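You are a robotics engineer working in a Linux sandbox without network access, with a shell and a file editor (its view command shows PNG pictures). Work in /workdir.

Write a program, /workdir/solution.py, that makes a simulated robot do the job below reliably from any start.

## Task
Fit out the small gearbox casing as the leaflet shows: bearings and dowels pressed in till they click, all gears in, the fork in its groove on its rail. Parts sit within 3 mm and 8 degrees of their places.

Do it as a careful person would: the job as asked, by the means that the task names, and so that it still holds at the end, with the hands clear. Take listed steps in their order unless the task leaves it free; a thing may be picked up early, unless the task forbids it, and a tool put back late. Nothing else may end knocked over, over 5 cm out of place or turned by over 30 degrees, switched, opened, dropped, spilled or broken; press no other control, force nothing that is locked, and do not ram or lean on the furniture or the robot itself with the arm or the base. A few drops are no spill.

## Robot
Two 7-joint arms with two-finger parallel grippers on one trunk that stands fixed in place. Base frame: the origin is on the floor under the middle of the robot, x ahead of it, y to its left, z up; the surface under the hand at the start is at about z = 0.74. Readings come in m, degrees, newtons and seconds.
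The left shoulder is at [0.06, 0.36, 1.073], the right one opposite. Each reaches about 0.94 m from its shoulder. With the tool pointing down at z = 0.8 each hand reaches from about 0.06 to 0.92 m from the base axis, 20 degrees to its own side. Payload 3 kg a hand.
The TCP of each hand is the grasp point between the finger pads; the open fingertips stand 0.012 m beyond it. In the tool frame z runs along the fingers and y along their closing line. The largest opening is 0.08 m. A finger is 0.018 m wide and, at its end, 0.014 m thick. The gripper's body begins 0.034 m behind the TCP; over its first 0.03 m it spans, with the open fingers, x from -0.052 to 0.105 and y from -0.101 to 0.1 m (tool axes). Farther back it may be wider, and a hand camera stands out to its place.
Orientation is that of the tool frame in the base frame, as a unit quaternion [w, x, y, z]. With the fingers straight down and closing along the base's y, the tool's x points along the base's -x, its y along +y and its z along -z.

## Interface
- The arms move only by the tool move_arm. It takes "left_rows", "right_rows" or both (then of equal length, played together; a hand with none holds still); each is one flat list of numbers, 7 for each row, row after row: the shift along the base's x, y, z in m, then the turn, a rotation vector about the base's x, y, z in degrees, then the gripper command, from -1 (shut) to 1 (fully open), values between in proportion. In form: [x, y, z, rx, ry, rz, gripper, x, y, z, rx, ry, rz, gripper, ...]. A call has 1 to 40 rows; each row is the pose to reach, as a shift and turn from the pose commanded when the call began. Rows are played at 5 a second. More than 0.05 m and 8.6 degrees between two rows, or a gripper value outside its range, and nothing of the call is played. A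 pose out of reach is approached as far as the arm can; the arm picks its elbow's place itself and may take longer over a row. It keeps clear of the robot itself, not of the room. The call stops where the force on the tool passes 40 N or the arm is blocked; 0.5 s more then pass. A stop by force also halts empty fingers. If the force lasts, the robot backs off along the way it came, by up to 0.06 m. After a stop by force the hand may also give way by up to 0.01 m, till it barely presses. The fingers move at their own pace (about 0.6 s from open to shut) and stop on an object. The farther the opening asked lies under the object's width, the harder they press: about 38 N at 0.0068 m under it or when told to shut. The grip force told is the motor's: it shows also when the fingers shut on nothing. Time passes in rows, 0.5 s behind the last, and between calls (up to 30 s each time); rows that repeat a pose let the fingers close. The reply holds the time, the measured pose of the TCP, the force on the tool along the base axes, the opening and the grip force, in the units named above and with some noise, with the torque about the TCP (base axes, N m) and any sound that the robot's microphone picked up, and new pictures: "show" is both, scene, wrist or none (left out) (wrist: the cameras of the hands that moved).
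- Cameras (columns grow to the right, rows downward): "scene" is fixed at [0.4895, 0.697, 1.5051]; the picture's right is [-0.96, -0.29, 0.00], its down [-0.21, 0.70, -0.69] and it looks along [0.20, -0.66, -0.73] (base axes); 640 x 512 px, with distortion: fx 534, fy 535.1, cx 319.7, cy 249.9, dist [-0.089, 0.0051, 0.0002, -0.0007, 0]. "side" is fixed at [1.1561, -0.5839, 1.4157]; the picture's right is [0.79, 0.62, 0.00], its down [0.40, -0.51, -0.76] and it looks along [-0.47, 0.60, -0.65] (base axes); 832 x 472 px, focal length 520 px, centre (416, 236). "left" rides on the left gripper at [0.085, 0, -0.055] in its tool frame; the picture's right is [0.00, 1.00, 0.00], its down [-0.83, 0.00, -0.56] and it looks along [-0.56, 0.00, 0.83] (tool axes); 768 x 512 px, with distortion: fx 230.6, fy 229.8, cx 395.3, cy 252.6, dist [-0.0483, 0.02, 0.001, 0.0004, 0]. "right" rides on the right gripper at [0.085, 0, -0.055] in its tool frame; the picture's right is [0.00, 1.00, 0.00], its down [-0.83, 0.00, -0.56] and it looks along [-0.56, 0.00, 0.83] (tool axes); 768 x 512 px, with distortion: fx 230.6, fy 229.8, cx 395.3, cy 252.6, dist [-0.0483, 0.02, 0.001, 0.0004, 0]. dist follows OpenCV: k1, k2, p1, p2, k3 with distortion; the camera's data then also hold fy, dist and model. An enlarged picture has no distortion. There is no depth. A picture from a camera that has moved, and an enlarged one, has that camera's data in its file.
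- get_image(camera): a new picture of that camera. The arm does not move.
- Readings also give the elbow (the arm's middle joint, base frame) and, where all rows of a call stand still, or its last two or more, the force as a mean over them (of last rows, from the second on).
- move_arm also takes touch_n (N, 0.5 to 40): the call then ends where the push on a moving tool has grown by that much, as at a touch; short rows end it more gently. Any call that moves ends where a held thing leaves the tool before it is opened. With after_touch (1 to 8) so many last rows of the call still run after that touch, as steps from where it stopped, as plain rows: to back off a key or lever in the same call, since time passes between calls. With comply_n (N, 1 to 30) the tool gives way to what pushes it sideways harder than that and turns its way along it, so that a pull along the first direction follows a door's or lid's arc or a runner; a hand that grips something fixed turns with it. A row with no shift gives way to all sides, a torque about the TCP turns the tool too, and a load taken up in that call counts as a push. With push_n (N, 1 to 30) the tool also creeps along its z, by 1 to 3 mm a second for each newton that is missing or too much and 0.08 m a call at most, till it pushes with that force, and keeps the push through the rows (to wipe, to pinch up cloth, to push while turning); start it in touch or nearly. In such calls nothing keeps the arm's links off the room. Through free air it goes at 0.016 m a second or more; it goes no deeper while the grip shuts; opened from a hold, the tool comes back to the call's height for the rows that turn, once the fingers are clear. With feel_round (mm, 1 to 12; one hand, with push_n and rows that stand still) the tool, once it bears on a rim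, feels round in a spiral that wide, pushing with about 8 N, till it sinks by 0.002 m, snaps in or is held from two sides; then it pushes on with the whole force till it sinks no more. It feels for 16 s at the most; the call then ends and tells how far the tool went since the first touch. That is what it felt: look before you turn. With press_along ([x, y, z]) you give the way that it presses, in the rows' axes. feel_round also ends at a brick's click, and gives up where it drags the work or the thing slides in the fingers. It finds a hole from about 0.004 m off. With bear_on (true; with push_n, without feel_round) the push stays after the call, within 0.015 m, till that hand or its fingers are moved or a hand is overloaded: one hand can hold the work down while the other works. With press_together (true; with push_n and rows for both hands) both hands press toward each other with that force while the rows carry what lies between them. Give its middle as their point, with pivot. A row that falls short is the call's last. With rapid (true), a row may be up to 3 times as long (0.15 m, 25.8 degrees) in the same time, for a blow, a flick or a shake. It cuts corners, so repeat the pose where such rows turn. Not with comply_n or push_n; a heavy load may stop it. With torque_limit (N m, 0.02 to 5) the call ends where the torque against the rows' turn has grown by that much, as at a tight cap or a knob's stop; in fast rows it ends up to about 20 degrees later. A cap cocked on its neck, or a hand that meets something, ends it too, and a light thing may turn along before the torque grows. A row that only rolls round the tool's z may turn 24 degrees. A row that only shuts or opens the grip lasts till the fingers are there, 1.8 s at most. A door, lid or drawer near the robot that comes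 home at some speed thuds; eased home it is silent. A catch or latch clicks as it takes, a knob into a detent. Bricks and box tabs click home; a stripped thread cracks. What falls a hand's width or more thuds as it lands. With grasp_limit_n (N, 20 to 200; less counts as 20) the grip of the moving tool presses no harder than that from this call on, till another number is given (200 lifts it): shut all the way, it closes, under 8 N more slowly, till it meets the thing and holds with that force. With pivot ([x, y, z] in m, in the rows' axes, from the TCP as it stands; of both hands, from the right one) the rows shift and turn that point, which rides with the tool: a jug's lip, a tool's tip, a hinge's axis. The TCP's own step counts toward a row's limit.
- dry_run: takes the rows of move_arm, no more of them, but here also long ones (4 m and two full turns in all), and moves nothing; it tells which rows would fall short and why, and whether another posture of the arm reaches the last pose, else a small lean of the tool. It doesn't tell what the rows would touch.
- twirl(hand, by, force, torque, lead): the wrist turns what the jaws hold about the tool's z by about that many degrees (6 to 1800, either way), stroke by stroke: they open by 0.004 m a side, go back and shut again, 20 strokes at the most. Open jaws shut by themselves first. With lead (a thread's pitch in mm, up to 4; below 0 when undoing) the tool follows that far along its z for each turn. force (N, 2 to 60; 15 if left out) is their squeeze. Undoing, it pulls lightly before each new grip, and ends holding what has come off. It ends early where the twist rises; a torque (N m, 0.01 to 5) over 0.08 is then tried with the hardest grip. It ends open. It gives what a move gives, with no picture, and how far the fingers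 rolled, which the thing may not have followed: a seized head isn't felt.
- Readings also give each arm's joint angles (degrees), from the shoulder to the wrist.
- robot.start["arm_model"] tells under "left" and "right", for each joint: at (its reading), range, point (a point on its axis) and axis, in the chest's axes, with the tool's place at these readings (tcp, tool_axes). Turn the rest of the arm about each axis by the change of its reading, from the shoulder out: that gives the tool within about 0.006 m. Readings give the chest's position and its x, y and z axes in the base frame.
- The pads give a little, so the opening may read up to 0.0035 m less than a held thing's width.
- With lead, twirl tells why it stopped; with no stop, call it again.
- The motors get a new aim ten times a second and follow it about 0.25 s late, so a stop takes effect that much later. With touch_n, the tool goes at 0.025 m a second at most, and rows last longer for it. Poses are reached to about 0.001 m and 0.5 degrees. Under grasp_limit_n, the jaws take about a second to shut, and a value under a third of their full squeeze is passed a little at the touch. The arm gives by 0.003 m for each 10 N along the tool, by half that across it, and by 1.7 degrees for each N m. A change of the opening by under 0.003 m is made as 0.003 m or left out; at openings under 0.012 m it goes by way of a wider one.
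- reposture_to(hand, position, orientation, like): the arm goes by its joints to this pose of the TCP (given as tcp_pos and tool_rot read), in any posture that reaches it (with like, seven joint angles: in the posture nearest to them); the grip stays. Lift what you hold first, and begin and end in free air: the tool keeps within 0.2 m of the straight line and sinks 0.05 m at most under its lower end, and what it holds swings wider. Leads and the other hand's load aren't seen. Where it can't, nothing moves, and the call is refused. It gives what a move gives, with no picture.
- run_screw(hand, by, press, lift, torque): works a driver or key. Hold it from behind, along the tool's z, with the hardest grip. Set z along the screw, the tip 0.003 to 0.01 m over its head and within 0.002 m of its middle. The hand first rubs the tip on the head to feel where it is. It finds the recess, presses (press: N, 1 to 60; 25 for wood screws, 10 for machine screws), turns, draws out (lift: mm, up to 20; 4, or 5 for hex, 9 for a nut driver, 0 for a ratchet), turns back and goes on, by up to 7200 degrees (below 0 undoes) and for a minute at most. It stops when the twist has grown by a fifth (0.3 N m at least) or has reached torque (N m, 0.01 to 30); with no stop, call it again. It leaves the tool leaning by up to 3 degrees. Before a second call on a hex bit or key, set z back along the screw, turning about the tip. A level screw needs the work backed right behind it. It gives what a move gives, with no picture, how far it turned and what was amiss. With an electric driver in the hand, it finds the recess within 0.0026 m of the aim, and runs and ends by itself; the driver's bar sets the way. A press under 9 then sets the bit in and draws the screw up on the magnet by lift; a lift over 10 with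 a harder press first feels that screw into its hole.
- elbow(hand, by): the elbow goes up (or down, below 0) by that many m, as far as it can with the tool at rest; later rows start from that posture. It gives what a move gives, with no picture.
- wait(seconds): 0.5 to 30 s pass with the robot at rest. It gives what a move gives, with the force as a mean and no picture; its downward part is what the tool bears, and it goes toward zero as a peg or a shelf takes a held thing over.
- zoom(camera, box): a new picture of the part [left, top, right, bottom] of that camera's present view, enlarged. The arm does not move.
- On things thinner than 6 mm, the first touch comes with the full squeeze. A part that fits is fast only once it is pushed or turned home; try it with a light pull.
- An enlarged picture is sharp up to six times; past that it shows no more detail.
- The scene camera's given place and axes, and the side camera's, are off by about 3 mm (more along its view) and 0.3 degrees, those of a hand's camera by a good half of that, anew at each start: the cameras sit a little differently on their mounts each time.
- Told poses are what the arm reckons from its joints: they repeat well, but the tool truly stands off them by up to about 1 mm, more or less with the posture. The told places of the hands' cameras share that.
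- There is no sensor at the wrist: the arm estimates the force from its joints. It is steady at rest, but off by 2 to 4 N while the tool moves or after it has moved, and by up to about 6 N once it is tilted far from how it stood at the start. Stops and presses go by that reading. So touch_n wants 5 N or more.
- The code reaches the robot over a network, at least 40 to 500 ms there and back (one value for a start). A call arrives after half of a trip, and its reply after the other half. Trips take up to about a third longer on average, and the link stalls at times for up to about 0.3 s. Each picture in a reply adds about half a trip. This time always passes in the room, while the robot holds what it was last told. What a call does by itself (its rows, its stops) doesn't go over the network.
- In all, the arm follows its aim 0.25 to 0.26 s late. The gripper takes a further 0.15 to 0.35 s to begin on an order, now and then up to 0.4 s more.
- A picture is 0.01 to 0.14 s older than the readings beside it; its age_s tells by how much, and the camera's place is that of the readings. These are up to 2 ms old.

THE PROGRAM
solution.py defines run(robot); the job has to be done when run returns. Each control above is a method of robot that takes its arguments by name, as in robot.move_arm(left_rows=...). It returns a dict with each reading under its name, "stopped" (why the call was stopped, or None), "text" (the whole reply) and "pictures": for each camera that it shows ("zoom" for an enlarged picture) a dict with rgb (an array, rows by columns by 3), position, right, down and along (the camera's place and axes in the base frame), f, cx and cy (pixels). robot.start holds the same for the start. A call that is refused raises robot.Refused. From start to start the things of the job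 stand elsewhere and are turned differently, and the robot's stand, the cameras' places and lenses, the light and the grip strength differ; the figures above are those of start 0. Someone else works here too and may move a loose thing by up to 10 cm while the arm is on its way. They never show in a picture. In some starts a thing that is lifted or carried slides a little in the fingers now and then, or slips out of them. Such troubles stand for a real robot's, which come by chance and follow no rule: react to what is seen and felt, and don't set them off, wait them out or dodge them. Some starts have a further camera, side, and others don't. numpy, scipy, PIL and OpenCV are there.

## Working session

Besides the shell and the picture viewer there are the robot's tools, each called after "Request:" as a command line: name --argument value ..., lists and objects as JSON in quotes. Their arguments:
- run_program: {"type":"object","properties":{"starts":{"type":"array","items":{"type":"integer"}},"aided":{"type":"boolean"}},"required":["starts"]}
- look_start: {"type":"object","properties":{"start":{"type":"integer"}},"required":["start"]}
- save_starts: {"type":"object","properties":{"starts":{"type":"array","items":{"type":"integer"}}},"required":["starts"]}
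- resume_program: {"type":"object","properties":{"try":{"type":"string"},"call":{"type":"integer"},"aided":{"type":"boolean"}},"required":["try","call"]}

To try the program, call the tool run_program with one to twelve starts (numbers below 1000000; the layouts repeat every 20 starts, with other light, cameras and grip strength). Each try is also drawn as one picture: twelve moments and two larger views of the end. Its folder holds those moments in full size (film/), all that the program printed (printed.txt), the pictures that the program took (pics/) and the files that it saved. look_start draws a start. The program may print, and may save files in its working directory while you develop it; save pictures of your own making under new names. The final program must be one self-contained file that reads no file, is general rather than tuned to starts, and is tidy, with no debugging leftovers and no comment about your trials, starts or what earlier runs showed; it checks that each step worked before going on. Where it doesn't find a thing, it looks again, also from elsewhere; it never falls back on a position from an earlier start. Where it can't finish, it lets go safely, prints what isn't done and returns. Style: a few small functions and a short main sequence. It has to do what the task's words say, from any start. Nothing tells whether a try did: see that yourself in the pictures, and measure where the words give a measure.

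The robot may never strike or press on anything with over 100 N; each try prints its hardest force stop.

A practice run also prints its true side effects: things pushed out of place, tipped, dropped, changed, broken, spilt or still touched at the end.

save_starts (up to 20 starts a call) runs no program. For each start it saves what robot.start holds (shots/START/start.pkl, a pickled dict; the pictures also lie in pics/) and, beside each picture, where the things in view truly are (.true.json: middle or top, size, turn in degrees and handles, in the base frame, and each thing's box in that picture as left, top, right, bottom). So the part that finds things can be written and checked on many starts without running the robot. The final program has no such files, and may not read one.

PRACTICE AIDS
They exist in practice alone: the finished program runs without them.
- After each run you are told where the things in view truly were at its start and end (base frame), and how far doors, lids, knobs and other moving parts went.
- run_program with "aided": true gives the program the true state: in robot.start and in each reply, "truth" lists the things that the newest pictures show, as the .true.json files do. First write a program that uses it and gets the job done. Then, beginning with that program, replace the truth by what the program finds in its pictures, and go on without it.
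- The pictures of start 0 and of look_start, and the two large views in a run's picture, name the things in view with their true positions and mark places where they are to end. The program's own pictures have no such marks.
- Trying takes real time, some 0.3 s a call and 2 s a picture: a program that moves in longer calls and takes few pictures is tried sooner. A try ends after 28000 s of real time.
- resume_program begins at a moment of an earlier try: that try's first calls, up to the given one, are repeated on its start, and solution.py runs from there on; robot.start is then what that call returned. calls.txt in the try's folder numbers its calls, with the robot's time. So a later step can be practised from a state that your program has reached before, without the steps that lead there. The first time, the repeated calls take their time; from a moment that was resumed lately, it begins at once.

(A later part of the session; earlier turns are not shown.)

```bash
cd /workdir && cat src/c_detect.py src/d_arm.py
```

```text
def find_casing(view):
    """The casing's pose from its grey outline and then its edges, and how well the picture bears it out."""
    cells = np.mgrid[-380:381:2, -380:381:2]
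    middle = view.ground_point(np.array(view.rgb.shape[1::-1]) / 2, TABLE_Z + 50)
    plane = middle + np.stack([*cells, 0 * cells[0]], -1)
    grey = view.sample(view.colours()['grey'], plane) * view.shows(plane)
    patch = np.stack([*np.mgrid[-150:151:2, -150:151:2], np.zeros((151, 151))], -1)
    tries = []
    for yaw in range(-180, 180, 5):
        local = patch @ turn(yaw * UP)
        template = (2.0 * in_casing(local, 3) - in_casing(local, 25)).astype(np.float32)
        _, score, _, (j, i) = cv2.minMaxLoc(cv2.matchTemplate(grey, template, cv2.TM_CCORR))
        tries.append((score, yaw, plane[i + 75, j + 75] - 50 * UP))
    results = []
    for _, yaw, pos in sorted(tries, key=lambda t: -t[0])[:5]:
        pose = Pose(pos, turn(yaw * UP))
        pose = pose.shifted(view.sweep(view.visible(CASING, pose), 10))
        results.append(fit([view], CASING, pose, (6, 6, 3, 0.2, 0.2, 4), reaches=(3, 2, 1.4, 1, 0.7)))
    return max(results, key=by_quality)


def find_leaflet(view, casing):
    """The pose behind the casing at which the leaflet's border is best seen as grey against the wood."""
    grey, tries = view.colours()['grey'], []
    shifts = np.mgrid[100:270:2.5, -220:100:4, 0:1].reshape(3, -1).T @ casing.rot.T
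    for yaw in range(-26, 27):
        pose = casing * Pose(rot=turn(yaw * UP))
        inner, outer = (view.sample(grey, shifts[:, None] + pose(Leaflet.border(inward))) for inward in (3, -3))
        scores = (inner - outer).mean(1)
        tries.append((pose.shifted(shifts[scores.argmax()]), scores.max()))
    return max(tries, key=by_quality)


class Part:
    """A part where it was seen from an eye point; a score near 1 is as good a match as is usual for its kind."""

    def __init__(self, kind, pose, score=1.0, eye=np.zeros(3)):
        self.kind, self.pose, self.score, self.eye = kind, pose, score, eye

    @property
    def middle(self):
        return self.pose(self.kind.core.mean(0))

    @property
    def cloud(self):
        return self.pose(self.kind.cloud)

    def same_as(self, other):
        return self.kind is other.kind and np.linalg.norm(self.middle - other.middle) < 8

    def covers(self, other, eye):
        """Whether this part stands in the same place of a picture as the other."""
        pts = other.pose(other.kind.core)
        behind = self.pose.inv()(pts + 150 * unit(pts - eye))
        return self.kind.shape.hides(behind, self.pose.inv()(eye)).mean() > 0.4


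class Finder:
    """Looks for loose parts in a picture laid flat on the bench: spots by colour, poses by edge direction, a fit."""

    CELL, SPAN, LEAST = 1.2, 14, 0.65

    def __init__(self, view, casing, leaflet, around, radius):
        self.view, self.casing, self.leaflet, self.around, self.radius = view, casing, leaflet, around, radius
        self.colours, half = view.colours(), int((radius + 70) / self.CELL)
        self.corner = np.array([*(around[:2] - half * self.CELL), casing.pos[2] + 20])
        rows, columns = np.mgrid[:2 * half, :2 * half]
        plane = self.corner + self.CELL * np.dstack([rows, columns, 0 * rows])
        shown = view.shows(plane).astype(np.float32)
        log = view.sample(view.blurred(0.7 * self.CELL * view.scale(around)), plane)
        gx, gy = cv2.Sobel(log, -1, 0, 1, scale=0.25), cv2.Sobel(log, -1, 1, 0, scale=0.25)
        slopes = shown * [contrast(gx * np.cos(a) + gy * np.sin(a), 0) for a in np.arange(8) * np.pi / 8]
        self.busy = (slopes / (slopes + 0.25)).max(0)
        layers = [cv2.GaussianBlur(cv2.dilate(self.busy * (s / (slopes.max(0) + 1e-6)) ** 4, np.ones((2, 2))),
                                   (0, 0), 0.7, borderType=cv2.BORDER_REPLICATE) for s in slopes]
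        self.masks = {name: shown * view.sample(mask, plane) for name, mask in self.colours.items()}
        layers = np.concatenate([layers - 0.5 * np.mean(layers, 0), list(self.masks.values())]).astype(np.float32)
        padded = np.pad(layers, ((0, 0), (self.SPAN, self.SPAN), (self.SPAN, self.SPAN)))
        self.windows = np.lib.stride_tricks.sliding_window_view(padded, (2 * self.SPAN + 1,) * 2, (1, 2))

    def at_height(self, pts, z):
        """The points at that height that lie on the same lines of sight."""
        eye = self.view.eye
        return eye + (pts - eye) * (z - eye[2]) / np.minimum(pts[..., 2:] - eye[2], -1)

    def cells(self, pts):
        return (self.at_height(pts, self.corner[2]) - self.corner)[..., :2] / self.CELL

    def windows_at(self, layer, pts):
        return self.windows[(layer, *np.clip(np.rint(self.cells(pts)).astype(int), 0, len(self.busy) - 1).T)]

    def spots(self, colour):
        """The middles of coloured patches with edges in them, large ones first."""
        mask = self.masks[colour] * np.clip(cv2.GaussianBlur(self.busy, (0, 0), 8) / 0.15, 0, 1) ** 2
        spots = []
        for sigma, least in ((20, 0.3), (11, 0.13), (6, 0.25), (2.5, 0.3)):
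            level = cv2.GaussianBlur(mask, (0, 0), sigma)
            for cell in np.argwhere((level == cv2.dilate(level, np.ones((15, 15)))) & (level > least)):
                spot = self.corner + self.CELL * np.append(cell, 0)
                if apart(spot, self.around) < self.radius + 20 and all(
                        np.linalg.norm(spot - other) > 9 for other in spots):
                    spots.append(spot)
        return spots

    def levels(self, spot, relief):
        """The heights that a part seen at the spot may rest on; with a relief, also what is in line behind it."""
        levels = set(np.round(ground(self.casing, spot + 18 * circle(1, 0)[::4, :3]), 1))
        if relief:
            sight = self.at_height(spot, self.casing.pos[2] + np.c_[np.arange(100, 0, -1)])
            behind = sight[relief.gaps(Pose(), sight, 1) < 0][:1, 2]
            levels.update(z for z in behind if z > max(levels) + 6)
        return levels

    def guesses(self, kind, tilt, spot, levels):
        """The resting poses with that tilt that put the part's coloured core on the spot."""
        core = kind.core.mean(0)
        reach = kind.rim[0] if kind is FORK else abs(np.sin(np.radians(tilt))) * (kind.shape.height / 2 + 14)
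        count = max(8, int(reach)) if reach else 1
        for yaw in np.arange(count) * (180 if kind.two_way and tilt == 90 else 360) / count:
            rot = leaning(yaw, tilt)
            rise = (rot @ core)[2] - (kind.shape.skin @ rot[2]).min()
            for level in levels:
                yield Pose(self.at_height(spot, level + rise) - rot @ core, rot)

    def match(self, kind, pose):
        """Slides a guess over the picture; returns its best score and pose."""
        core = pose(kind.core)
        filled = self.windows_at(8 + list(self.masks).index(kind.colour), core).mean(0) / kind.fill
        edges = self.view.visible(kind.shape, pose) if filled.max() > 0.7 else []
        if len(edges) < 20:
            return 0, pose
        along = self.cells(edges[:, :3] + edges[:, 3:6]) - self.cells(edges[:, :3])
        layer = np.round(np.arctan2(along[:, 0], -along[:, 1]) / np.pi * 8).astype(int) % 8
        weight = (np.sqrt(edges[:, 6]) * np.linalg.norm(along, axis=1)).astype(np.float32)
        score = np.tensordot(weight / weight.sum(), self.windows_at(layer, edges[:, :3]), 1) * np.minimum(filled, 1)
        shift = self.CELL * np.append(np.subtract(np.unravel_index(score.argmax(), score.shape), self.SPAN), 0)
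        middle = core.mean(0)
        pose = pose.shifted(self.at_height(self.at_height(middle, self.corner[2]) + shift, middle[2]) - middle)
        skin = pose(kind.shape.skin[::3])
        rests = abs((skin[:, 2] - ground(self.casing, skin)).min()) < 4
        return score.max() * (1 if rests else 0.9), pose

    def confirm(self, kind, pose):
        """Fits a pose and scores it by its colour and its edges, with those of each direction counting alike."""
        view, spread, screens = self.view, [3] * 3 + [300 / kind.size] * 3, [(Blocks, self.casing)]
        pose, quality = fit([view], kind.shape, pose, spread, screens=screens, reaches=(1.8, 1.2, 0.8, 0.8))
        edges = view.visible(kind.shape, pose, screens)
        if kind.likeness(quality, pose, view) < 0.5 or len(edges) < 15 or self.on_leaflet(edges[:, :3]):
            return Part(kind, pose, 0)
        across, off, clear = view.find_edges(edges, 0.8)
        agree = clear / (1 + (off * edges[:, 6] / max(0.4, 0.7 / view.scale(pose.pos))) ** 2)
        weight = edges[:, 6] * view.lengths(edges)
        group = np.rint(np.arctan2(*view.axes[:2] @ across.T) / np.pi * 4).astype(int) % 4
        even = np.mean(np.bincount(group, agree * weight, 4) / (np.bincount(group, weight, 4) + 0.5))
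        filled = view.sample(self.colours[kind.colour], pose(kind.core)[None]).mean()
        score = kind.likeness(min(quality, 1.25 * even), pose, view) * min(filled / kind.fill, 1)
        mere_circle = kind in (RAIL, DOWEL) and pose.tilt > 12 and abs(unit(pose.pos - view.eye) @ pose.axis) > 0.96
        return Part(kind, pose, score * (0.6 if mere_circle else 1), view.eye)

    def evidence(self, part):
        """How much of the picture a part explains."""
        length = self.view.lengths(self.view.visible(part.kind.shape, part.pose)).sum()
        return (min(part.score, 1.05) - 0.55) * length ** 0.6

    def on_leaflet(self, pts):
        """Whether the leaflet shows where many of these points would."""
        return Leaflet.hides(self.leaflet.inv()(pts), self.leaflet.inv()(self.view.eye)).mean() > 0.3

    def on_casing(self, spot):
        """Whether the casing itself shows at that spot."""
        rim, foot, eye = self.casing.inv()([*self.at_height(spot, self.casing.pos[2] + np.c_[[55, 25]]), self.view.eye])
        return in_casing(rim, 4) or in_casing(foot) or CASING.hides(foot[None], eye)[0]

    def again(self, hints):
        """The parts that are looked for just where they were or may be."""
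        return [self.confirm(hint.kind, self.match(hint.kind, hint.pose)[1]) for hint in hints
                if self.view.shows(hint.middle)]

    def search(self, kinds, known, relief=None, inside=False):
        """Candidates of those kinds besides the known parts, outside the casing or also inside it.

        With a relief they may have fallen, and lie any way up on whatever it holds.
        """
        found = []
        for colour in sorted({kind.colour for kind in kinds}):
            for spot in self.spots(colour):
                probe = Part(DOWEL, Pose(spot - DOWEL.core.mean(0)))
                if any(part.covers(probe, self.view.eye) for part in known + found if part.score > 0.95):
                    continue
                if self.on_leaflet(self.at_height(spot, self.casing.pos[2] + np.c_[[50]])):
                    continue
                if colour == 'grey' and not inside and self.on_casing(spot):
                    continue
                levels = self.levels(spot, relief)
                for kind in (k for k in kinds if k.colour == colour):
                    best = [max((self.match(kind, pose) for pose in self.guesses(kind, tilt, spot, levels)),
                                key=lambda match: match[0]) for tilt in kind.tilts + kind.odd_tilts * bool(relief)]
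                    least = max(0.15, 0.8 * max(score for score, _ in best))
                    found += [self.confirm(kind, pose) for score, pose in best if score > least]
        if relief:
            found += [self.confirm(part.kind, part.pose) for part in found if part.score > 0.55]
        return found

    def choose(self, found, fitted):
        """The candidates that best explain the picture and are seen whole."""
        view, kept = self.view, []
        for part in sorted((p for p in found if p.score > self.LEAST), key=self.evidence, reverse=True):
            if not any(other.covers(part, view.eye) or part.covers(other, view.eye) for other in kept) and not any(
                    other.covers(part, view.eye) for other in fitted):
                kept.append(part)
        return [part for part in kept if view.shows(part.pose(part.kind.shape.skin)).all()
                and apart(part.middle, self.around) < self.radius and on_table(self.casing.inv()(part.middle))]


DOWN = np.diag([-1.0, 1, -1])
ZOOM_WIDE, ZOOM_FINGERS = (175, 28, 615, 321), (245, 250, 545, 450)
PLAIN_POSTURE = [-18, -40, 0, 162, 0, 58, -18]
JOINT_MARGINS = [(35, 25, 35, 42, 35, 35, 35), (35, 25, 35, 12, 35, 35, 35)]
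STRETCHED_ELBOW = 24
# Edges of a fully open finger's pad, in the tool frame, and their dark sides.
PAD_EDGES = [((8.25, 49.75, 7.68), (8.34, 49.71, -4.73), -1), ((7.12, 48.39, -5.64), (-8.31, 48.32, -5.69), -1),
             ((-9.4, 47.31, -5.32), (-9.06, 40.38, -5.28), -1), ((8.2, 47.74, 10.01), (8.13, 39.44, 9.81), 1)]


def tool_rot(coords):
    """The tool's axes from the last three of: x, y, z, lean about x and y, and yaw."""
    coords = np.asarray(coords, float)
    return turn(coords[..., 3:] * (1, 1, 0)) @ turn(coords[..., 5:] * UP) @ DOWN


class Ear:
    """Tells whether a press fit has clicked home, and how many have popped loose without clicking again."""

    def __init__(self):
        self.clicked, self.loosened = False, 0

    def listen(self, reply):
        for sound in re.findall('snap|click|pop', ' '.join(re.findall('heard:.*', reply['text']))):
            self.clicked = sound != 'pop'
            self.loosened = max(0, self.loosened + (-1 if self.clicked else 1))


class Arm:
    """One arm: its readings, motions, camera, and how comfortably it reaches a pose."""

    def __init__(self, robot, side, ear):
        self.robot, self.side, self.sign, self.ear = robot, side, 1 if side == 'left' else -1, ear
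        model = robot.start['arm_model'][side]
        chest = Pose(1000 * np.array(robot.start['chest position']), np.transpose(robot.start['chest axes']))
        self.joints = list(zip(np.array(model['axis']) @ chest.rot.T, chest(1000 * np.array(model['point']))))
        self.zero, self.limits = np.array(model['at']), np.array(model['range']).T
        self.limits[0, 3] = STRETCHED_ELBOW
        self.home = chest * Pose(1000 * np.array(model['tcp']), np.transpose(model['tool_axes']))
        self.shoulder = self.joints[0][1]
        self.rest = Pose(self.shoulder + (300, 100 * self.sign, -50), DOWN)
        self.lens = robot.get_image(camera=side)['pictures'][side]
        self.biases = [View(self.lens).tool.pos - 1000 * np.array(robot.start[side + '_tcp_pos'])]
        self.eye_fix, self.opening, self.plan, self.shunned = np.zeros(3), 80.0, None, []
        self.read(robot.start)

    def read(self, reply, aim=None):
        """Takes in the readings. They are coarser than the arm's moves, so an aim that they bear out is kept."""
        own = {name.removeprefix(self.side + '_'): value for name, value in reply.items()}
        self.told, self.angles, self.force = 1000 * np.array(own['tcp_pos']), own['joint angles'], own['ft_force']
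        self.width, self.squeeze = 1000 * own['grip_width'], own['grasp_force']
        self.pose = Pose(self.told + np.median(self.biases[-9:], 0),
                         Rotation.from_quat(np.roll(own['tool_rot'], -1)).as_matrix())
        if aim and np.linalg.norm(aim.pos - self.pose.pos) < 1 and not reply['stopped']:
            self.pose.pos = aim.pos
        if aim and aim.angle_to(self.pose) < 1.3:
            self.pose.rot = aim.rot
        if aim and 'out of reach' in reply['text']:
            self.shunned.append(aim)
        self.ear.listen(reply)
        self.reply = reply  #D

    def coords(self, pose):
        """Position, lean and yaw of a tool pose, with the yaw counted within the wrist's range."""
        across = np.cross(-UP, pose.axis)
        lean = unit(across) * np.degrees(np.arctan2(np.linalg.norm(across), -pose.axis[2]))
        yaw = Pose(rot=turn(-lean) @ pose.rot @ DOWN).yaw
        middle = self.middle_yaw(pose.pos)
        return np.array([*pose.pos, *lean[:2], middle + (yaw - middle + 180) % 360 - 180])

    def middle_yaw(self, pos):
        out = pos - self.shoulder
        return np.degrees(np.arctan2(out[..., 1], out[..., 0])) - 45 * self.sign

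    def forward(self, angles):
        """The TCP, the tool's axes and the Jacobian for each row of joint angles."""
        rot, pos, axes, points = np.tile(np.eye(3), (len(angles), 1, 1)), np.zeros(3), [], []
        for (axis, point), angle in zip(self.joints, (angles - self.zero).T):
            axes.append(rot @ axis)
            points.append(rot @ point + pos)
            rot = rot @ turn(np.outer(angle, axis))
            pos = points[-1] - rot @ point
        tcp = rot @ self.home.pos + pos
        return tcp, rot @ self.home.rot, np.dstack([np.cross(axes, tcp - points) / 300, axes]).transpose(1, 2, 0)

    def rehearse(self, goals, height=TABLE_Z + 180, starts=None, angles=None):
        """Works out the way up to a height, across and down to each goal, with the joints moving as little as may be.

        Gives each way's strain, which is 0 where the joints keep well off their limits and far over 1 out of reach, and
        the joint angles at its end.
        """
        first, last = np.broadcast_arrays(*(np.array([self.coords(p) for p in poses])
                                            for poses in (starts or [self.pose], goals)))
        angles = np.zeros((len(last), 7)) + (self.angles if angles is None else angles)
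        up, across = (c + np.outer(np.maximum(height - c[:, 2], 0), np.eye(6)[2]) for c in (first, last))
        legs = (first, up, 4), (up, across, 19), (across, last, 5), (last, last, 3)
        nearness = []
        for aims in np.concatenate([np.linspace(*leg)[1:] for leg in legs]):
            tcp, rot, jacobian = self.forward(angles)
            twist = Rotation.from_matrix(tool_rot(aims) @ rot.swapaxes(1, 2)).as_rotvec()
            error = np.c_[(aims[:, :3] - tcp) / 300, twist]
            square = jacobian @ jacobian.swapaxes(1, 2) + 0.001 * np.eye(6)
            step = jacobian.swapaxes(1, 2) @ np.linalg.solve(square, error[..., None])
            angles = np.clip(angles + np.degrees(step[..., 0]), *self.limits)
            nearness.append(1 - (np.abs(angles[:, None] - self.limits) / JOINT_MARGINS).min((1, 2)))
        wound = np.abs(last[:, 5] - self.middle_yaw(last[:, :3])) / 35 - 3.9
        flipping = np.clip(np.abs(angles[:, 4]) / 45 - 1, 0, 2) * (angles[:, 5] < 25)
        strain = 6 * np.clip(np.max([nearness[-1], 2 * np.max(nearness[3:], 0) - 1, wound], 0), 0, 2) ** 3
        strain += 2 * flipping + 300 * np.clip(np.linalg.norm(error, axis=1) - 0.005, 0, 1)
        for pose in self.shunned:
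            strain += np.linalg.norm((last - self.coords(pose)) / (90, 90, 90, 15, 15, 45), axis=1) < 1
        return strain, angles

    def strain(self, pose):
        return self.rehearse([pose])[0][0]

    def effort(self, pose):
        """A small cost for the way to a pose."""
        change = self.coords(pose) - self.coords(self.pose)
        return np.linalg.norm(change[:3]) / 1500 + np.linalg.norm(change[3:]) / 400

    def way(self, start, end, step):
        """The poses after start up to end, at most a step and 7 degrees apart."""
        first, change = self.coords(start), self.coords(end) - self.coords(start)
        count = int(np.ceil(max(np.linalg.norm(change[:3]) / step, np.linalg.norm(change[3:]) / 7, 1)))
        return [Pose(c[:3], tool_rot(c)) for c in first + np.outer(np.arange(1, count + 1) / count, change)]

    def play(self, poses, **options):
        """Plays one row for each pose; tells whether it ran to the end."""
        shifts = [(p.pos - self.pose.pos) / 1000 for p in poses]
        turns = Rotation.from_matrix([p.rot @ self.pose.rot.T for p in poses]).as_rotvec(degrees=True)
        rows = np.c_[shifts, turns, np.full(len(poses), np.clip(self.opening / 40 - 1, -1, 1))]
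        reply = self.robot.move_arm(**{self.side + '_rows': rows.ravel().tolist()}, **options)
        self.read(reply, poses[-1])
        log_play(self, poses, options)  #D
        return not reply['stopped']

    def move(self, *stops, step=40, **options):
        """Goes through these poses and comes to rest; tells whether nothing stopped it."""
        poses = [p for start, end in zip((self.pose, *stops), stops) for p in self.way(start, end, step)] + [stops[-1]]
        return all(self.play(self.way(self.pose, poses[i], 45) + poses[i + 1:i + 18], **options)
                   for i in range(0, len(poses), 18))

    def at(self, pose, slack):
        return np.linalg.norm(pose.pos - self.pose.pos) < slack and self.pose.angle_to(pose) < slack

    def go(self, *stops, step=40):
        """Goes through these poses and takes out what error is left at the last."""
        if not self.move(*stops, step=step):
            raise Trouble('the hand was stopped on its way')
        if not self.at(stops[-1], 1) and not (self.move(stops[-1], step=10) and self.at(stops[-1], 4)):
            raise Trouble('the hand did not get where it was to go')

    def twisted(self):
        return abs(self.angles[2]) > 60

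    def untwist(self):
        """Takes up a plain posture at the rest pose, if there is a way to it."""
        orientation = np.roll(Rotation.from_matrix(self.rest.rot).as_quat(), 1).tolist()
        with contextlib.suppress(self.robot.Refused):
            self.read(self.robot.reposture_to(hand=self.side, position=(self.rest.pos / 1000).tolist(),
                                              orientation=orientation, like=PLAIN_POSTURE))
        note('untwisted', self.side, self.angles)  #D

    def lower(self, pose, step=2, touch=12):
        """Goes slowly till it is there or meets something; tells whether it got there."""
        free = self.force
        for _ in range(4):
            before = self.pose
            if self.move(pose, step=step, touch_n=touch) or self.at(before, 1.5) or self.let_slip():
                break
            if np.linalg.norm(np.subtract(self.force, free)) > 8:
                break
        return self.at(pose, 1.5)

    def push_down(self, force, rows=10, wiggle=0):
        """Presses down with that force, while the tool goes round a circle of that radius."""
        ring = [self.pose.shifted(wiggle * turn(a * UP)[0]) for a in np.linspace(0, 360, rows - 2)]
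        self.play(ring + [self.pose] * 2, push_n=float(force), press_along=[0, 0, -1])

    def let_slip(self):
        return self.plan is not None and self.width < 3

    def set_opening(self, opening):
        """Opens or shuts the fingers and waits till they are there."""
        self.opening = opening
        for _ in range(3):
            self.play([self.pose] * 2)
            if abs(self.width - opening) < 2.5 or opening == 0 and self.squeeze > 15:
                break

    def picture(self, box):
        reply = self.robot.zoom(camera=self.side, box=[float(v) for v in box])
        self.ear.listen(reply)
        view = View(reply['pictures']['zoom'], self.eye_fix)
        self.pose = view.tool
        self.biases.append(view.tool.pos - self.told)
        return view

    def look(self, pts, margin=8):
        """An enlarged picture that takes in these points."""
        seen = (self.pose.inv()(pts) - CAMERA_AT) @ CAMERA_AXES.T
        depth = np.maximum(seen[:, 2:], 10)
        uv = (self.lens['cx'], self.lens['cy']) + self.lens['f'] * seen[:, :2] / depth
        pad, size = self.lens['f'] * margin / depth.mean(), np.array(self.lens['rgb'].shape[1::-1])
        half = np.array([1.5, 1]) * np.clip(((np.ptp(uv, axis=0) / 2 + pad) / (1.5, 1)).max(), 43, 170)
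        middle = np.clip((uv.min(0) + uv.max(0)) / 2, half, size - half)
        return self.picture((*(middle - half), *(middle + half)))

    def calibrate(self):
        """Finds how the camera sits from where it sees the open fingers; tells whether it saw them well."""
        self.eye_fix = np.zeros(3)
        view = self.picture(ZOOM_FINGERS)
        pads = [placed(np.vstack([line(np.multiply(a, (1, k, 1)), np.multiply(b, (1, k, 1)), 1, k * dark, step=1.2)
                                  for a, b, dark in PAD_EDGES]), view.tool) for k in (1, -1)]
        sights = [unit(pad[:, :3].mean(0) - view.eye) for pad in pads]
        shift = np.linalg.lstsq(np.vstack([np.eye(3) - np.outer(s, s) for s in sights]),
                                np.hstack([view.sweep(pad, 6) for pad in pads]), rcond=None)[0]
        for reach in (0.6, 0.4, 0.3, 0.3):
            across, off, clear = view.find_edges(placed(np.vstack(pads), Pose(shift)), reach)
            weight = clear / (1 + (2 * off / reach) ** 2)
            shift += np.linalg.lstsq(across * weight[:, None], off * weight, rcond=None)[0]
        self.eye_fix = -shift @ view.tool.rot
        note('calib', self.side, self.eye_fix, [w.mean() for w in np.split(weight, 2)])  #D
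        return min(w.mean() for w in np.split(weight, 2)) > 0.45
```

```bash
cd /workdir && cat src/e_plan.py src/f_bench.py
```

```text
def widened(heights, margin):
    return cv2.dilate(heights, cv2.getStructuringElement(cv2.MORPH_ELLIPSE, (2 * margin + 1,) * 2))


class Relief:
    """The height of everything on the bench, on a millimetre grid in the casing's frame."""

    CORNER, SIZE = np.array([-450, -800]), (900, 1600)

    def __init__(self, casing, leaflet, parts, target=None):
        self.frame = casing.inv()
        bare = np.zeros(self.SIZE, np.float32)
        for x0, x1, y0, y1, top in FIXTURES:
            (i0, j0), (i1, j1) = self.cells((x0, y0)), self.cells((x1, y1))
            bare[i0:i1 + 1, j0:j1 + 1] = top
        wall = [self.cells(WALL)[:, ::-1].astype(np.int32)]
        cv2.polylines(cv2.fillPoly(bare, wall, 27), wall, True, 55.7, 9)
        for r, _, top, _, x, y in sorted(CASING.solids.tolist(), key=lambda solid: solid[2]):
            cv2.circle(bare, self.cells((x, y))[::-1].tolist(), round(r), top, -1)
        others = self.heaped(bare, [leaflet(Leaflet.cloud())] + [part.cloud for part in parts if part is not target])
        self.maps = {1: widened(self.heaped(others, [target.cloud] if target else []), 1),
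                     3: widened(others, 3), 8: widened(others, 8)}

    def cells(self, pts):
        return np.clip(np.rint(np.asarray(pts)[..., :2] - self.CORNER).astype(int), 0, np.subtract(self.SIZE, 1))

    def heaped(self, heights, clouds):
        heights = heights.copy()
        for pts in map(self.frame, clouds):
            np.maximum.at(heights, tuple(self.cells(pts).T), pts[:, 2].astype(np.float32))
        return heights

    def gaps(self, pose, pts, margin):
        """How far these points, placed at that pose, stand above what lies within the margin around them."""
        pts = (self.frame * pose)(pts)
        return pts[:, 2] - self.maps[margin][tuple(self.cells(pts).T)]

    def gap(self, pose, pts, margin):
        return float(self.gaps(pose, pts, margin).min())

    def chance(self, part):
        """1 if a part could rest at its pose, less if it would tip over, and 0 if it would lie deep in something."""
        cloud = part.cloud
        touching = cloud[self.gaps(Pose(), cloud, 3) < 6] - cloud.mean(0)
        steady = (touching @ circle(1, 0)[:, :3].T > -4).any(0).all()
        return (np.mean(self.gaps(Pose(), cloud, 1) < -8) < 0.2) * (1 if steady else 0.75)

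    def crowding(self, tool, opening):
        """A cost that grows as the hand comes near things beside it."""
        return sum(weight * np.clip(-self.gap(tool, hand_points(opening), margin) / 4, 0, 1)
                   for margin, weight in ((1, 30), (3, 1.2), (8, 0.4)))

    def free_spots(self, near, room=32):
        """Places all over the board that have that much room on all sides, those close to a point first."""
        x0, x1, y0, y1, top = np.add(FIXTURES[0], 0.8 * room * np.array([1, -1, 1, -1, 0]))
        grid = np.array([(x, y, top) for x in spaced(x0, x1, 10) for y in spaced(y0, y1, 10)])
        spots, area = [], disc(room, 0.1, 6, filled=True)
        for spot in sorted(self.frame.inv()(grid), key=lambda spot: np.linalg.norm(spot - near)):
            if all(apart(spot, other) > 35 for other in spots) and self.gap(Pose(spot), area, 8) > 0:
                spots.append(spot)
        if not spots:
            raise Trouble('there is no free place on the board')
        return spots


TIP_GAP, FINGER_PLAY, FORK_RUN = 0.7, 6, 28


class Plan(NamedTuple):
    """How a part gets to a seat: the tool's pose at the pick, the part in the tool, and the part in the casing."""

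    cost: float
    arm: Arm
    kind: Kind
    pick: Pose
    hold: Pose
    seat: Seat
    home: Pose


def flipped(kind, pose):
    return pose * Pose(kind.shape.height * UP, turn((180, 0, 0)))


def unrolled(pose):
    """The same place of a round part, with its y axis level."""
    return Pose(pose.pos, leaning(pose.heading, pose.tilt))


def grips(part):
    """Part poses and tool poses that pinch the part across its axis, with the tool's pitch against that axis."""
    kind = part.kind
    poses = [part.pose if kind is FORK or part.pose.tilt < 3 else unrolled(part.pose)]
    if kind.two_way:
        poses.append(flipped(kind, poses[0]))
    for pose in poses:
        pitches = [p for p in range(-85, 86, 5) if abs(p) < max(pose.tilt + 5, 21) and (p % 10 == 0 or abs(p) > 50)]
        for pitch in pitches:
            for spin in range(0, 360, 15):
                over_plate = 7 * (kind is FORK and 15 < spin % 180 < 165)
                tool = pose * Pose((kind.grip + over_plate) * UP, leaning(spin, pitch) @ DOWN)
                if tool.tilt > 139 and abs(tool.rot[2, 1]) < 0.25:
                    yield pose, tool, pitch


def contact(kind, hold):
    """The length of the part's side that the pads bear on when they hold it so."""
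    x, _, z = hold(np.outer(np.arange(1, kind.shape.height, 0.5), UP)).T
    return 0.5 * np.count_nonzero((np.abs(x) < 8) & (z > -5) & (z < 11.5))


def pinches(relief, part):
    """The ways to pinch a part where it lies: cost, tool pose, the part in the tool, and a name for that hold."""
    kind, opening = part.kind, part.kind.width + FINGER_PLAY
    for number, (pose, tool, pitch) in enumerate(grips(part)):
        tool = tool.raised(max(0, TIP_GAP - relief.gap(tool, hand_points(opening), 1)))
        hold = tool.inv() * pose
        bite, lean = contact(kind, hold), (180 - tool.tilt) / 40
        if bite >= 2.5:
            weak = 4 / bite + (kind in SHAFTS) * max(0, 11 - bite) / 3
            awkward = lean + 0.6 * lean ** 2 + 10 * tool.rot[2, 1] ** 2
            hidden_prongs = (kind is FORK) * max(0, -hold.rot[0, 0])
            cost = weak + awkward + hidden_prongs + relief.crowding(tool, opening)
            yield cost, tool, hold, number if kind is FORK else pitch


def picks(arm, options):
    """The arm's best pinch for each hold: cost, tool pose, the part in the tool, and the joint angles."""
    best = {}
    for (cost, tool, hold, name), strain, angles in zip(options, *arm.rehearse([option[1] for option in options])):
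        cost += strain + arm.effort(tool)
        if cost < best.get(name, (8,))[0]:
            best[name] = cost, tool, hold, angles
    return best.values()


def shortfall(relief, tool, kind):
    """How far above the pose that has the part home the fingers must let go."""
    return max(0.5, TIP_GAP - relief.gap(tool, hand_points(kind.width + FINGER_PLAY), 1))


def places(relief, casing, seat, hold):
    """The cost and the part's pose in the casing for each turn at which a part held so can go into its seat."""
    for spin in [0] if seat.kind is FORK else range(0, 360, 15):
        home = seat.pose * Pose(rot=turn(spin * UP))
        tool = casing * home * hold.inv()
        short = shortfall(relief, tool, seat.kind)
        if seat.mouth - seat.foot - short > np.clip(seat.kind.shape.height / 5, 2.5, 5):
            crowding = relief.crowding(tool.raised(short), seat.kind.width + FINGER_PLAY)
            yield short / 15 + crowding + 0.6 * ((180 - tool.tilt) / 45) ** 2, home


def plans(arms, options, relief, casing, seats):
    """All workable ways to take a part by one of these pinches to one of these seats."""
    for arm in arms if options else ():
        ways = [(Plan(cost + more, arm, seat.kind, pick, hold, seat, home), pick, casing * home * hold.inv(), angles)
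                for cost, pick, hold, angles in picks(arm, options)
                for seat in seats for more, home in places(relief, casing, seat, hold)]
        if ways:
            own, starts, goals, angles = zip(*ways)
            for plan, goal, strain in zip(own, goals, arm.rehearse(goals, starts=starts, angles=angles)[0]):
                if strain < 6:
                    yield plan._replace(cost=plan.cost + strain + plan.pick.angle_to(goal) / 800)


SIGHT = unit(CAMERA_AXES[2] - 0.33 * CAMERA_AXES[1])
SURVEY = [(-45, y, 12) for y in range(-380, 480, 170)]
TOUR = [(np.add(spot, shift), yaw) for yaw, shift in ((180, (-10, 85, 0)), (0, (110, 0, 0)), (90, (-100, 40, 0)))
        for spot in SURVEY]


def levelled(pose, pivot):
    """The pose without its tilt; the pivot, a point of its own frame, stays where it is."""
    rot = turn(pose.yaw * UP)
    return Pose(pose(pivot) - rot @ pivot, rot)


def at_rest(kind, pose):
    """The pose made exactly upright or lying where it is nearly so."""
    middle = kind.core.mean(0)
    for tilt in (0, 90):
        if abs(pose.tilt - tilt) < (10 if kind is DOWEL else 110 / kind.size):
            rot = turn(unit(np.cross(UP, pose.axis)) * (tilt - pose.tilt)) @ pose.rot
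            return Pose(pose(middle) - rot @ middle, rot)
    return None


class Bench:
    """What is known of the casing and the parts, and the moving and looking that keep it up to date."""

    def __init__(self, robot):
        self.ear = Ear()
        self.arms = [Arm(robot, side, self.ear) for side in ('left', 'right')]
        self.casing, self.leaflet, self.loose, self.filled = None, None, [], []
        self.lost, self.drops, self.doubted = None, [], []
        self.nearby, self.tour = iter(()), itertools.cycle(TOUR)
        self.sides, self.refused = itertools.cycle((90, -90, 180, 0)), robot.Refused

    def part_in(self, seat):
        return Part(seat.kind, self.casing * seat.pose)

    @property
    def fitted(self):
        return [self.part_in(seat) for seat in self.filled]

    @property
    def wanted(self):
        return [seat.kind for seat in JOB if seat not in self.filled]

    def relief(self, target=None):
        return self.relief_with(self.loose, target)

    def relief_with(self, loose, target=None):
        return Relief(self.casing, self.leaflet, loose + self.fitted, target)

    def screens(self, arm, but=None):
        """What may stand between the arm's camera and a thing."""
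        return [(hand_screen(round(arm.width)), arm.pose), (CASING, self.casing), (Blocks, self.casing)] + [
            (part.kind.shape, part.pose) for part in self.loose + self.fitted
            if part is not but and apart(part.middle, arm.pose.pos) < 160]

    def travel(self, arm, goal, load=None):
        """Brings an arm to a pose over everything in between; the other arm stands back first."""
        for other in self.arms:
            if other is not arm and goal is not arm.rest and not other.at(other.rest, 10):
                self.travel(other, other.rest)
        stops = [goal]
        if self.casing:
            relief, pts = self.relief(), hand_points(round(max(arm.width, arm.opening)))
            pts = pts if load is None else np.vstack([pts, load])
            least = max(p.pos[2] - relief.gap(p, pts, 8) for p in [arm.pose] + arm.way(arm.pose, goal, 15)) + 18
            extra = np.arange(0, 200, 30)
            height = least + extra[np.argmin(arm.rehearse([goal] * len(extra), least + extra)[0] + extra / 150)]
            corners = [p.raised(height - p.pos[2]) for p in (arm.pose, goal) if p.pos[2] < height - 2]
            stops = [p for p in corners for _ in range(2)] + stops
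        arm.go(*stops, step=40 if load is None else 30)

    def go_to_best(self, options, arms=None, opening=80, lift=0, target=None):
        """Brings the arm that suits over the cheapest of these costs and tool poses; gives the arm and that pose."""
        for arm in self.arms:
            if arm.twisted():
                self.travel(arm, arm.rest)
                arm.untwist()
        relief, (costs, tools) = self.relief(target), zip(*options)
        costs = np.add(costs, [relief.crowding(tool, opening) for tool in tools])
        totals = [(cost + arm.effort(tool) + 1.5 * (arm not in (arms or self.arms)), arm, tool) for arm in self.arms
                  for cost, tool in zip(costs + arm.rehearse(tools)[0], tools)]
        total, arm, tool = cheapest(totals)
        if total > 10:
            raise Trouble('the place is out of reach')
        arm.opening = opening
        self.travel(arm, tool.raised(lift))
        return arm, tool

    def view_of(self, target, distance, yaw=0, lean=0, arms=None):
        """Looks at a point from that far off, with the hand at about that yaw and lean."""
        options = []
        for more_yaw, more_lean in itertools.product(range(-180, 180, 30), (0, 15)):
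            rot = leaning(yaw + more_yaw, -lean - more_lean) @ DOWN
            tool = Pose(target - rot @ (CAMERA_AT + distance * SIGHT), rot)
            options.append((abs(more_yaw) / 60 + more_lean / 20, tool))
        arm, _ = self.go_to_best(options, arms)
        return arm, arm.picture(ZOOM_WIDE)

    def start(self):
        """Calibrates the cameras, finds the casing and the leaflet, and surveys the parts."""
        for arm in self.arms:
            for shift in ((0, 0, 0), (-60, 0, 0), (-40, -120 * arm.sign, 30), (100, -60 * arm.sign, 0), (0, 0, 0)):
                if arm.calibrate():
                    break
                self.travel(arm, arm.rest.shifted(shift))
        self.find_casing()
        self.find_leaflet()
        for spot in SURVEY:
            self.inspect(self.casing(spot), 300, 210)
        self.search(self.wanted, itertools.islice(self.tour, len(SURVEY)))

    def find_casing(self):
        for arm, x, y in ((0, 535, 0), (1, 535, -150), (0, 535, 200), (1, 650, -100), (0, 400, 100)):
            self.travel(self.arms[arm], Pose((x, y, TABLE_Z + 350), DOWN))
            pose, quality = find_casing(self.arms[arm].picture(ZOOM_WIDE))
            note('casing', pose.pos, pose.yaw, quality)  #D
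            if quality > 0.4:
                self.casing = levelled(pose, 50 * UP)
                self.leaflet = self.casing * Pose((150, -65, 0))
                _, view = self.view_of(self.casing(45 * UP), 190)
                if self.refit_casing(view, 50 * UP, [(CASING, self.casing)], slack=2):
                    return
        raise Trouble('the casing was not found')

    def find_leaflet(self):
        for y in (-60, -160, 40):
            pose, quality = find_leaflet(self.view_of(self.casing((90, y, 0)), 340)[1], self.casing)
            note('leaflet', (self.casing.inv() * pose).pos, pose.yaw, quality)  #D
            show_leaflet(self, pose)  #D
            if quality > 0.45:
                self.leaflet = pose
                return

    def refit_casing(self, view, pivot, screens, slack=1):
        """Places the casing anew from a picture, truest at the pivot; tells whether the picture bore it out."""
        def fit_from(x, y, yaw_spread=2):
            reaches = (1.8 * slack, 1.2 * slack, 0.7 * slack, 0.4 * slack, 0.3)
            return fit([view], CASING, self.casing.shifted((x, y, 0)), (2, 2, 1.5, 0.25, 0.25, yaw_spread),
                       Pose(self.casing(pivot)), screens, reaches)

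        pose, quality = fit_from(0, 0, 0.5)
        if quality < 0.35:
            moved = max(itertools.starmap(fit_from, itertools.product(range(-6, 7, 3), repeat=2)), key=by_quality)
            note('refit wide', quality, moved[1])  #D
            pose, quality = moved if moved[1] > 1.25 * quality else (pose, quality)
        note('refit', pose(pivot) - self.casing(pivot), pose.yaw, pose.tilt, quality)  #D
        show('casing', view, CASING, pose, screens)  #D
        if quality > 0.25:
            self.casing = levelled(pose, pivot)
        return quality > 0.25

    def look_at_casing(self, arm, seat):
        """Measures the casing around a seat from where the hand stands."""
        near = CASING.edges[np.linalg.norm(CASING.edges[:, :3] - seat.entry, axis=1) < 110, :3]
        if len(near):
            view = arm.look(self.casing(near), margin=4)
            held = [(arm.plan.kind.shape, arm.pose * arm.plan.hold)] if arm.plan else []
            self.refit_casing(view, seat.entry, self.screens(arm) + held)

    def parts_in(self, view, target, radius):
        """The loose parts around a point of a picture. Only kinds that are not all accounted for are searched for."""
        finder, fitted, wanted = Finder(view, self.casing, self.leaflet, target, radius), self.fitted, self.wanted
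        stood = [self.part_in(hole) for hole in HOLES]
        found = finder.again(hint for hint in self.loose + stood if hint.kind in wanted)
        sure = [p.kind for p in found + [p for p in self.loose if not view.shows(p.middle)] if p.score > 0.85]
        missing = {kind for kind in wanted if sure.count(kind) < wanted.count(kind)}
        found += finder.search(missing - {self.lost}, fitted + found)
        relief = self.relief_with([part for part in self.loose if part.kind is not self.lost and part.score > 0.85])
        if self.lost in missing:
            inside = any(in_casing(self.casing.inv()(drop.middle), 45) for drop in self.drops)
            found += finder.search([self.lost], fitted + found, relief, inside)
        for part in found:
            borne_out = any(part.same_as(old) and np.linalg.norm(old.eye - view.eye) > 50 for old in self.loose)
            part.score *= relief.chance(part) if part.kind is self.lost else 1
            part.score += 0.1 * (borne_out - sum(map(part.same_as, self.doubted)))
        return finder.choose(found, fitted)

    def inspect(self, target, distance, radius, **approach):
        """Looks for loose parts around a point and notes them; gives the arm, the picture and the parts seen."""
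        arm, view = self.view_of(target, distance, **approach)
        seen = self.parts_in(view, target, radius)
        for part in self.loose:
            if distance < 250 and apart(part.middle, target) < 90:
                part.score -= 0.2
        for part in seen:
            same = [old for old in self.loose if part.covers(old, view.eye) or old.covers(part, view.eye)]
            if distance < 250 or all(old.score < part.score for old in same):
                part.score = max(p.score for p in [part, *same] if p.same_as(part))
                self.loose = [old for old in self.loose if old not in same] + [part]
        self.loose = [part for part in self.loose if part.score > 0.55]
        show_parts(self, view, seen)  #D
        return arm, view, seen

    def noted(self, kind, least=0.55):
        """The sightings of a kind, those first that are clear and near where one has fallen."""
        def rank(part):
            return sum(min(apart(part.middle, drop.middle) / 600, 0.3) for drop in self.drops[-1:]) - part.score

        return sorted((part for part in self.loose if part.kind is kind and part.score > least), key=rank)

    def turn_to(self, kind):
        """Forgets what went wrong with other kinds, and the sightings that clearer ones leave no part for."""
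        self.ear.clicked, self.doubted, self.nearby = False, [], iter(())
        self.drops = [drop for drop in self.drops if drop.kind is kind]
        self.lost = kind if self.drops else None
        self.loose = [part for part in self.loose
                      if len(self.noted(part.kind, part.score + 0.1)) < self.wanted.count(part.kind)]

    def look_next_at(self, part):
        x, y, _ = self.casing.inv()(part.middle)
        self.nearby = iter([((x, y, 20), yaw) for yaw in (0, 90, -90)])

    def lose(self, part):
        """Notes that a part may have fallen from where it was."""
        self.lost = part.kind
        self.drops.append(Part(part.kind, part.pose))
        self.look_next_at(part)

    def doubt(self, part):
        """Counts it against a sighting that it did not stand a closer test."""
        if not self.doubted and not self.drops:
            self.look_next_at(part)
        part.score = min(part.score, 1) - 0.2
        self.doubted.append(part)

    def search(self, kinds, places):
        """Takes places in the casing's frame, each with a yaw, and looks there till these kinds are accounted for."""
        while any(len(self.noted(k, 0.8)) < self.wanted.count(k) for k in kinds) and (place := next(places, None)):
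            with contextlib.suppress(Trouble):
                self.inspect(self.casing(place[0]), 260, 210, yaw=place[1])

    def locate(self, seat):
        """Finds a part for that seat and makes sure of it from close by; gives the arm, its picture and the part."""
        for attempt in range(6):
            self.search([seat.kind], self.nearby)
            if attempt or len(self.doubted) > 1:
                self.search([seat.kind], itertools.islice(self.tour, len(SURVEY)))
            for noted in self.noted(seat.kind)[:1]:
                ends = np.array([noted.middle, self.casing(seat.pose.pos)])
                nearer = min(self.arms, key=lambda arm: np.linalg.norm(ends - arm.shoulder, axis=1).max())
                yaw, lean = next(self.sides) if attempt else 0, 18 * (seat.kind is RAIL or attempt % 3 == 2)
                with contextlib.suppress(Trouble):
                    arm, view, seen = self.inspect(noted.middle, 190, 140, yaw=yaw, lean=lean, arms=[nearer])
                    for part in seen:
                        if part.kind is seat.kind and np.linalg.norm(part.middle - noted.middle) < 25:
                            return arm, view, part
                self.doubt(noted)
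            self.lost = seat.kind
        self.doubted = []
        self.lose(self.part_in(seat))
        raise Trouble(f'no {seat.kind.name} was found')

    def look_close(self, arm, part, earlier):
        """Measures a part from where the hand stands, together with earlier pictures; gives the new picture."""
        kind = part.kind
        view, screens = arm.look(part.pose(kind.shape.skin)), self.screens(arm, part)

        def fit_from(about_x, about_y, reach=6):
            lean = turn(np.array([about_x, about_y, 0]) * 300 / kind.size)
            start = Pose(part.middle, lean) * Pose(-part.middle) * part.pose
            start = start.shifted(view.sweep(view.visible(kind.shape, start, screens), reach))
            return fit([view], kind.shape, start, [2 * reach / 3] * 3 + [4] * 3, screens=screens)

        def borne_out(result):
            checks = [fit([old], kind.shape, result[0], [0.3] * 6, None, screens[1:], (0.8,)) for old in earlier]
            return sum(map(by_quality, [result, *checks]))

        pose, quality = fit_from(0, 0, 3)
        if quality < 0.9 * kind.usual:
            leant = itertools.starmap(fit_from, itertools.product(range(-2, 3), repeat=2))
            note('close wide', quality / kind.usual)  #D
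            pose, quality = max([(pose, quality), *leant], key=borne_out)
        note('close', kind.name, quality / kind.usual, pose(kind.core.mean(0)) - part.middle, pose.tilt)  #D
        show('close', view, kind.shape, pose, screens)  #D
        if kind.likeness(quality, pose, view) < 0.6:
            self.doubt(part)
            raise Trouble(f'the {kind.name} is no longer where it was seen')
        views = [*earlier, view]
        pose, _ = fit(views, kind.shape, pose, (2, 2, 2, 4, 4, 4), screens=screens[1:])
        if at_rest(kind, pose):
            pose, _ = fit(views, kind.shape, at_rest(kind, pose), (1, 1, 1, 0.02, 0.02, 3), screens=screens[1:])
        part.pose = pose
        compare('part', self, arm, kind, pose)  #D
        return view
```

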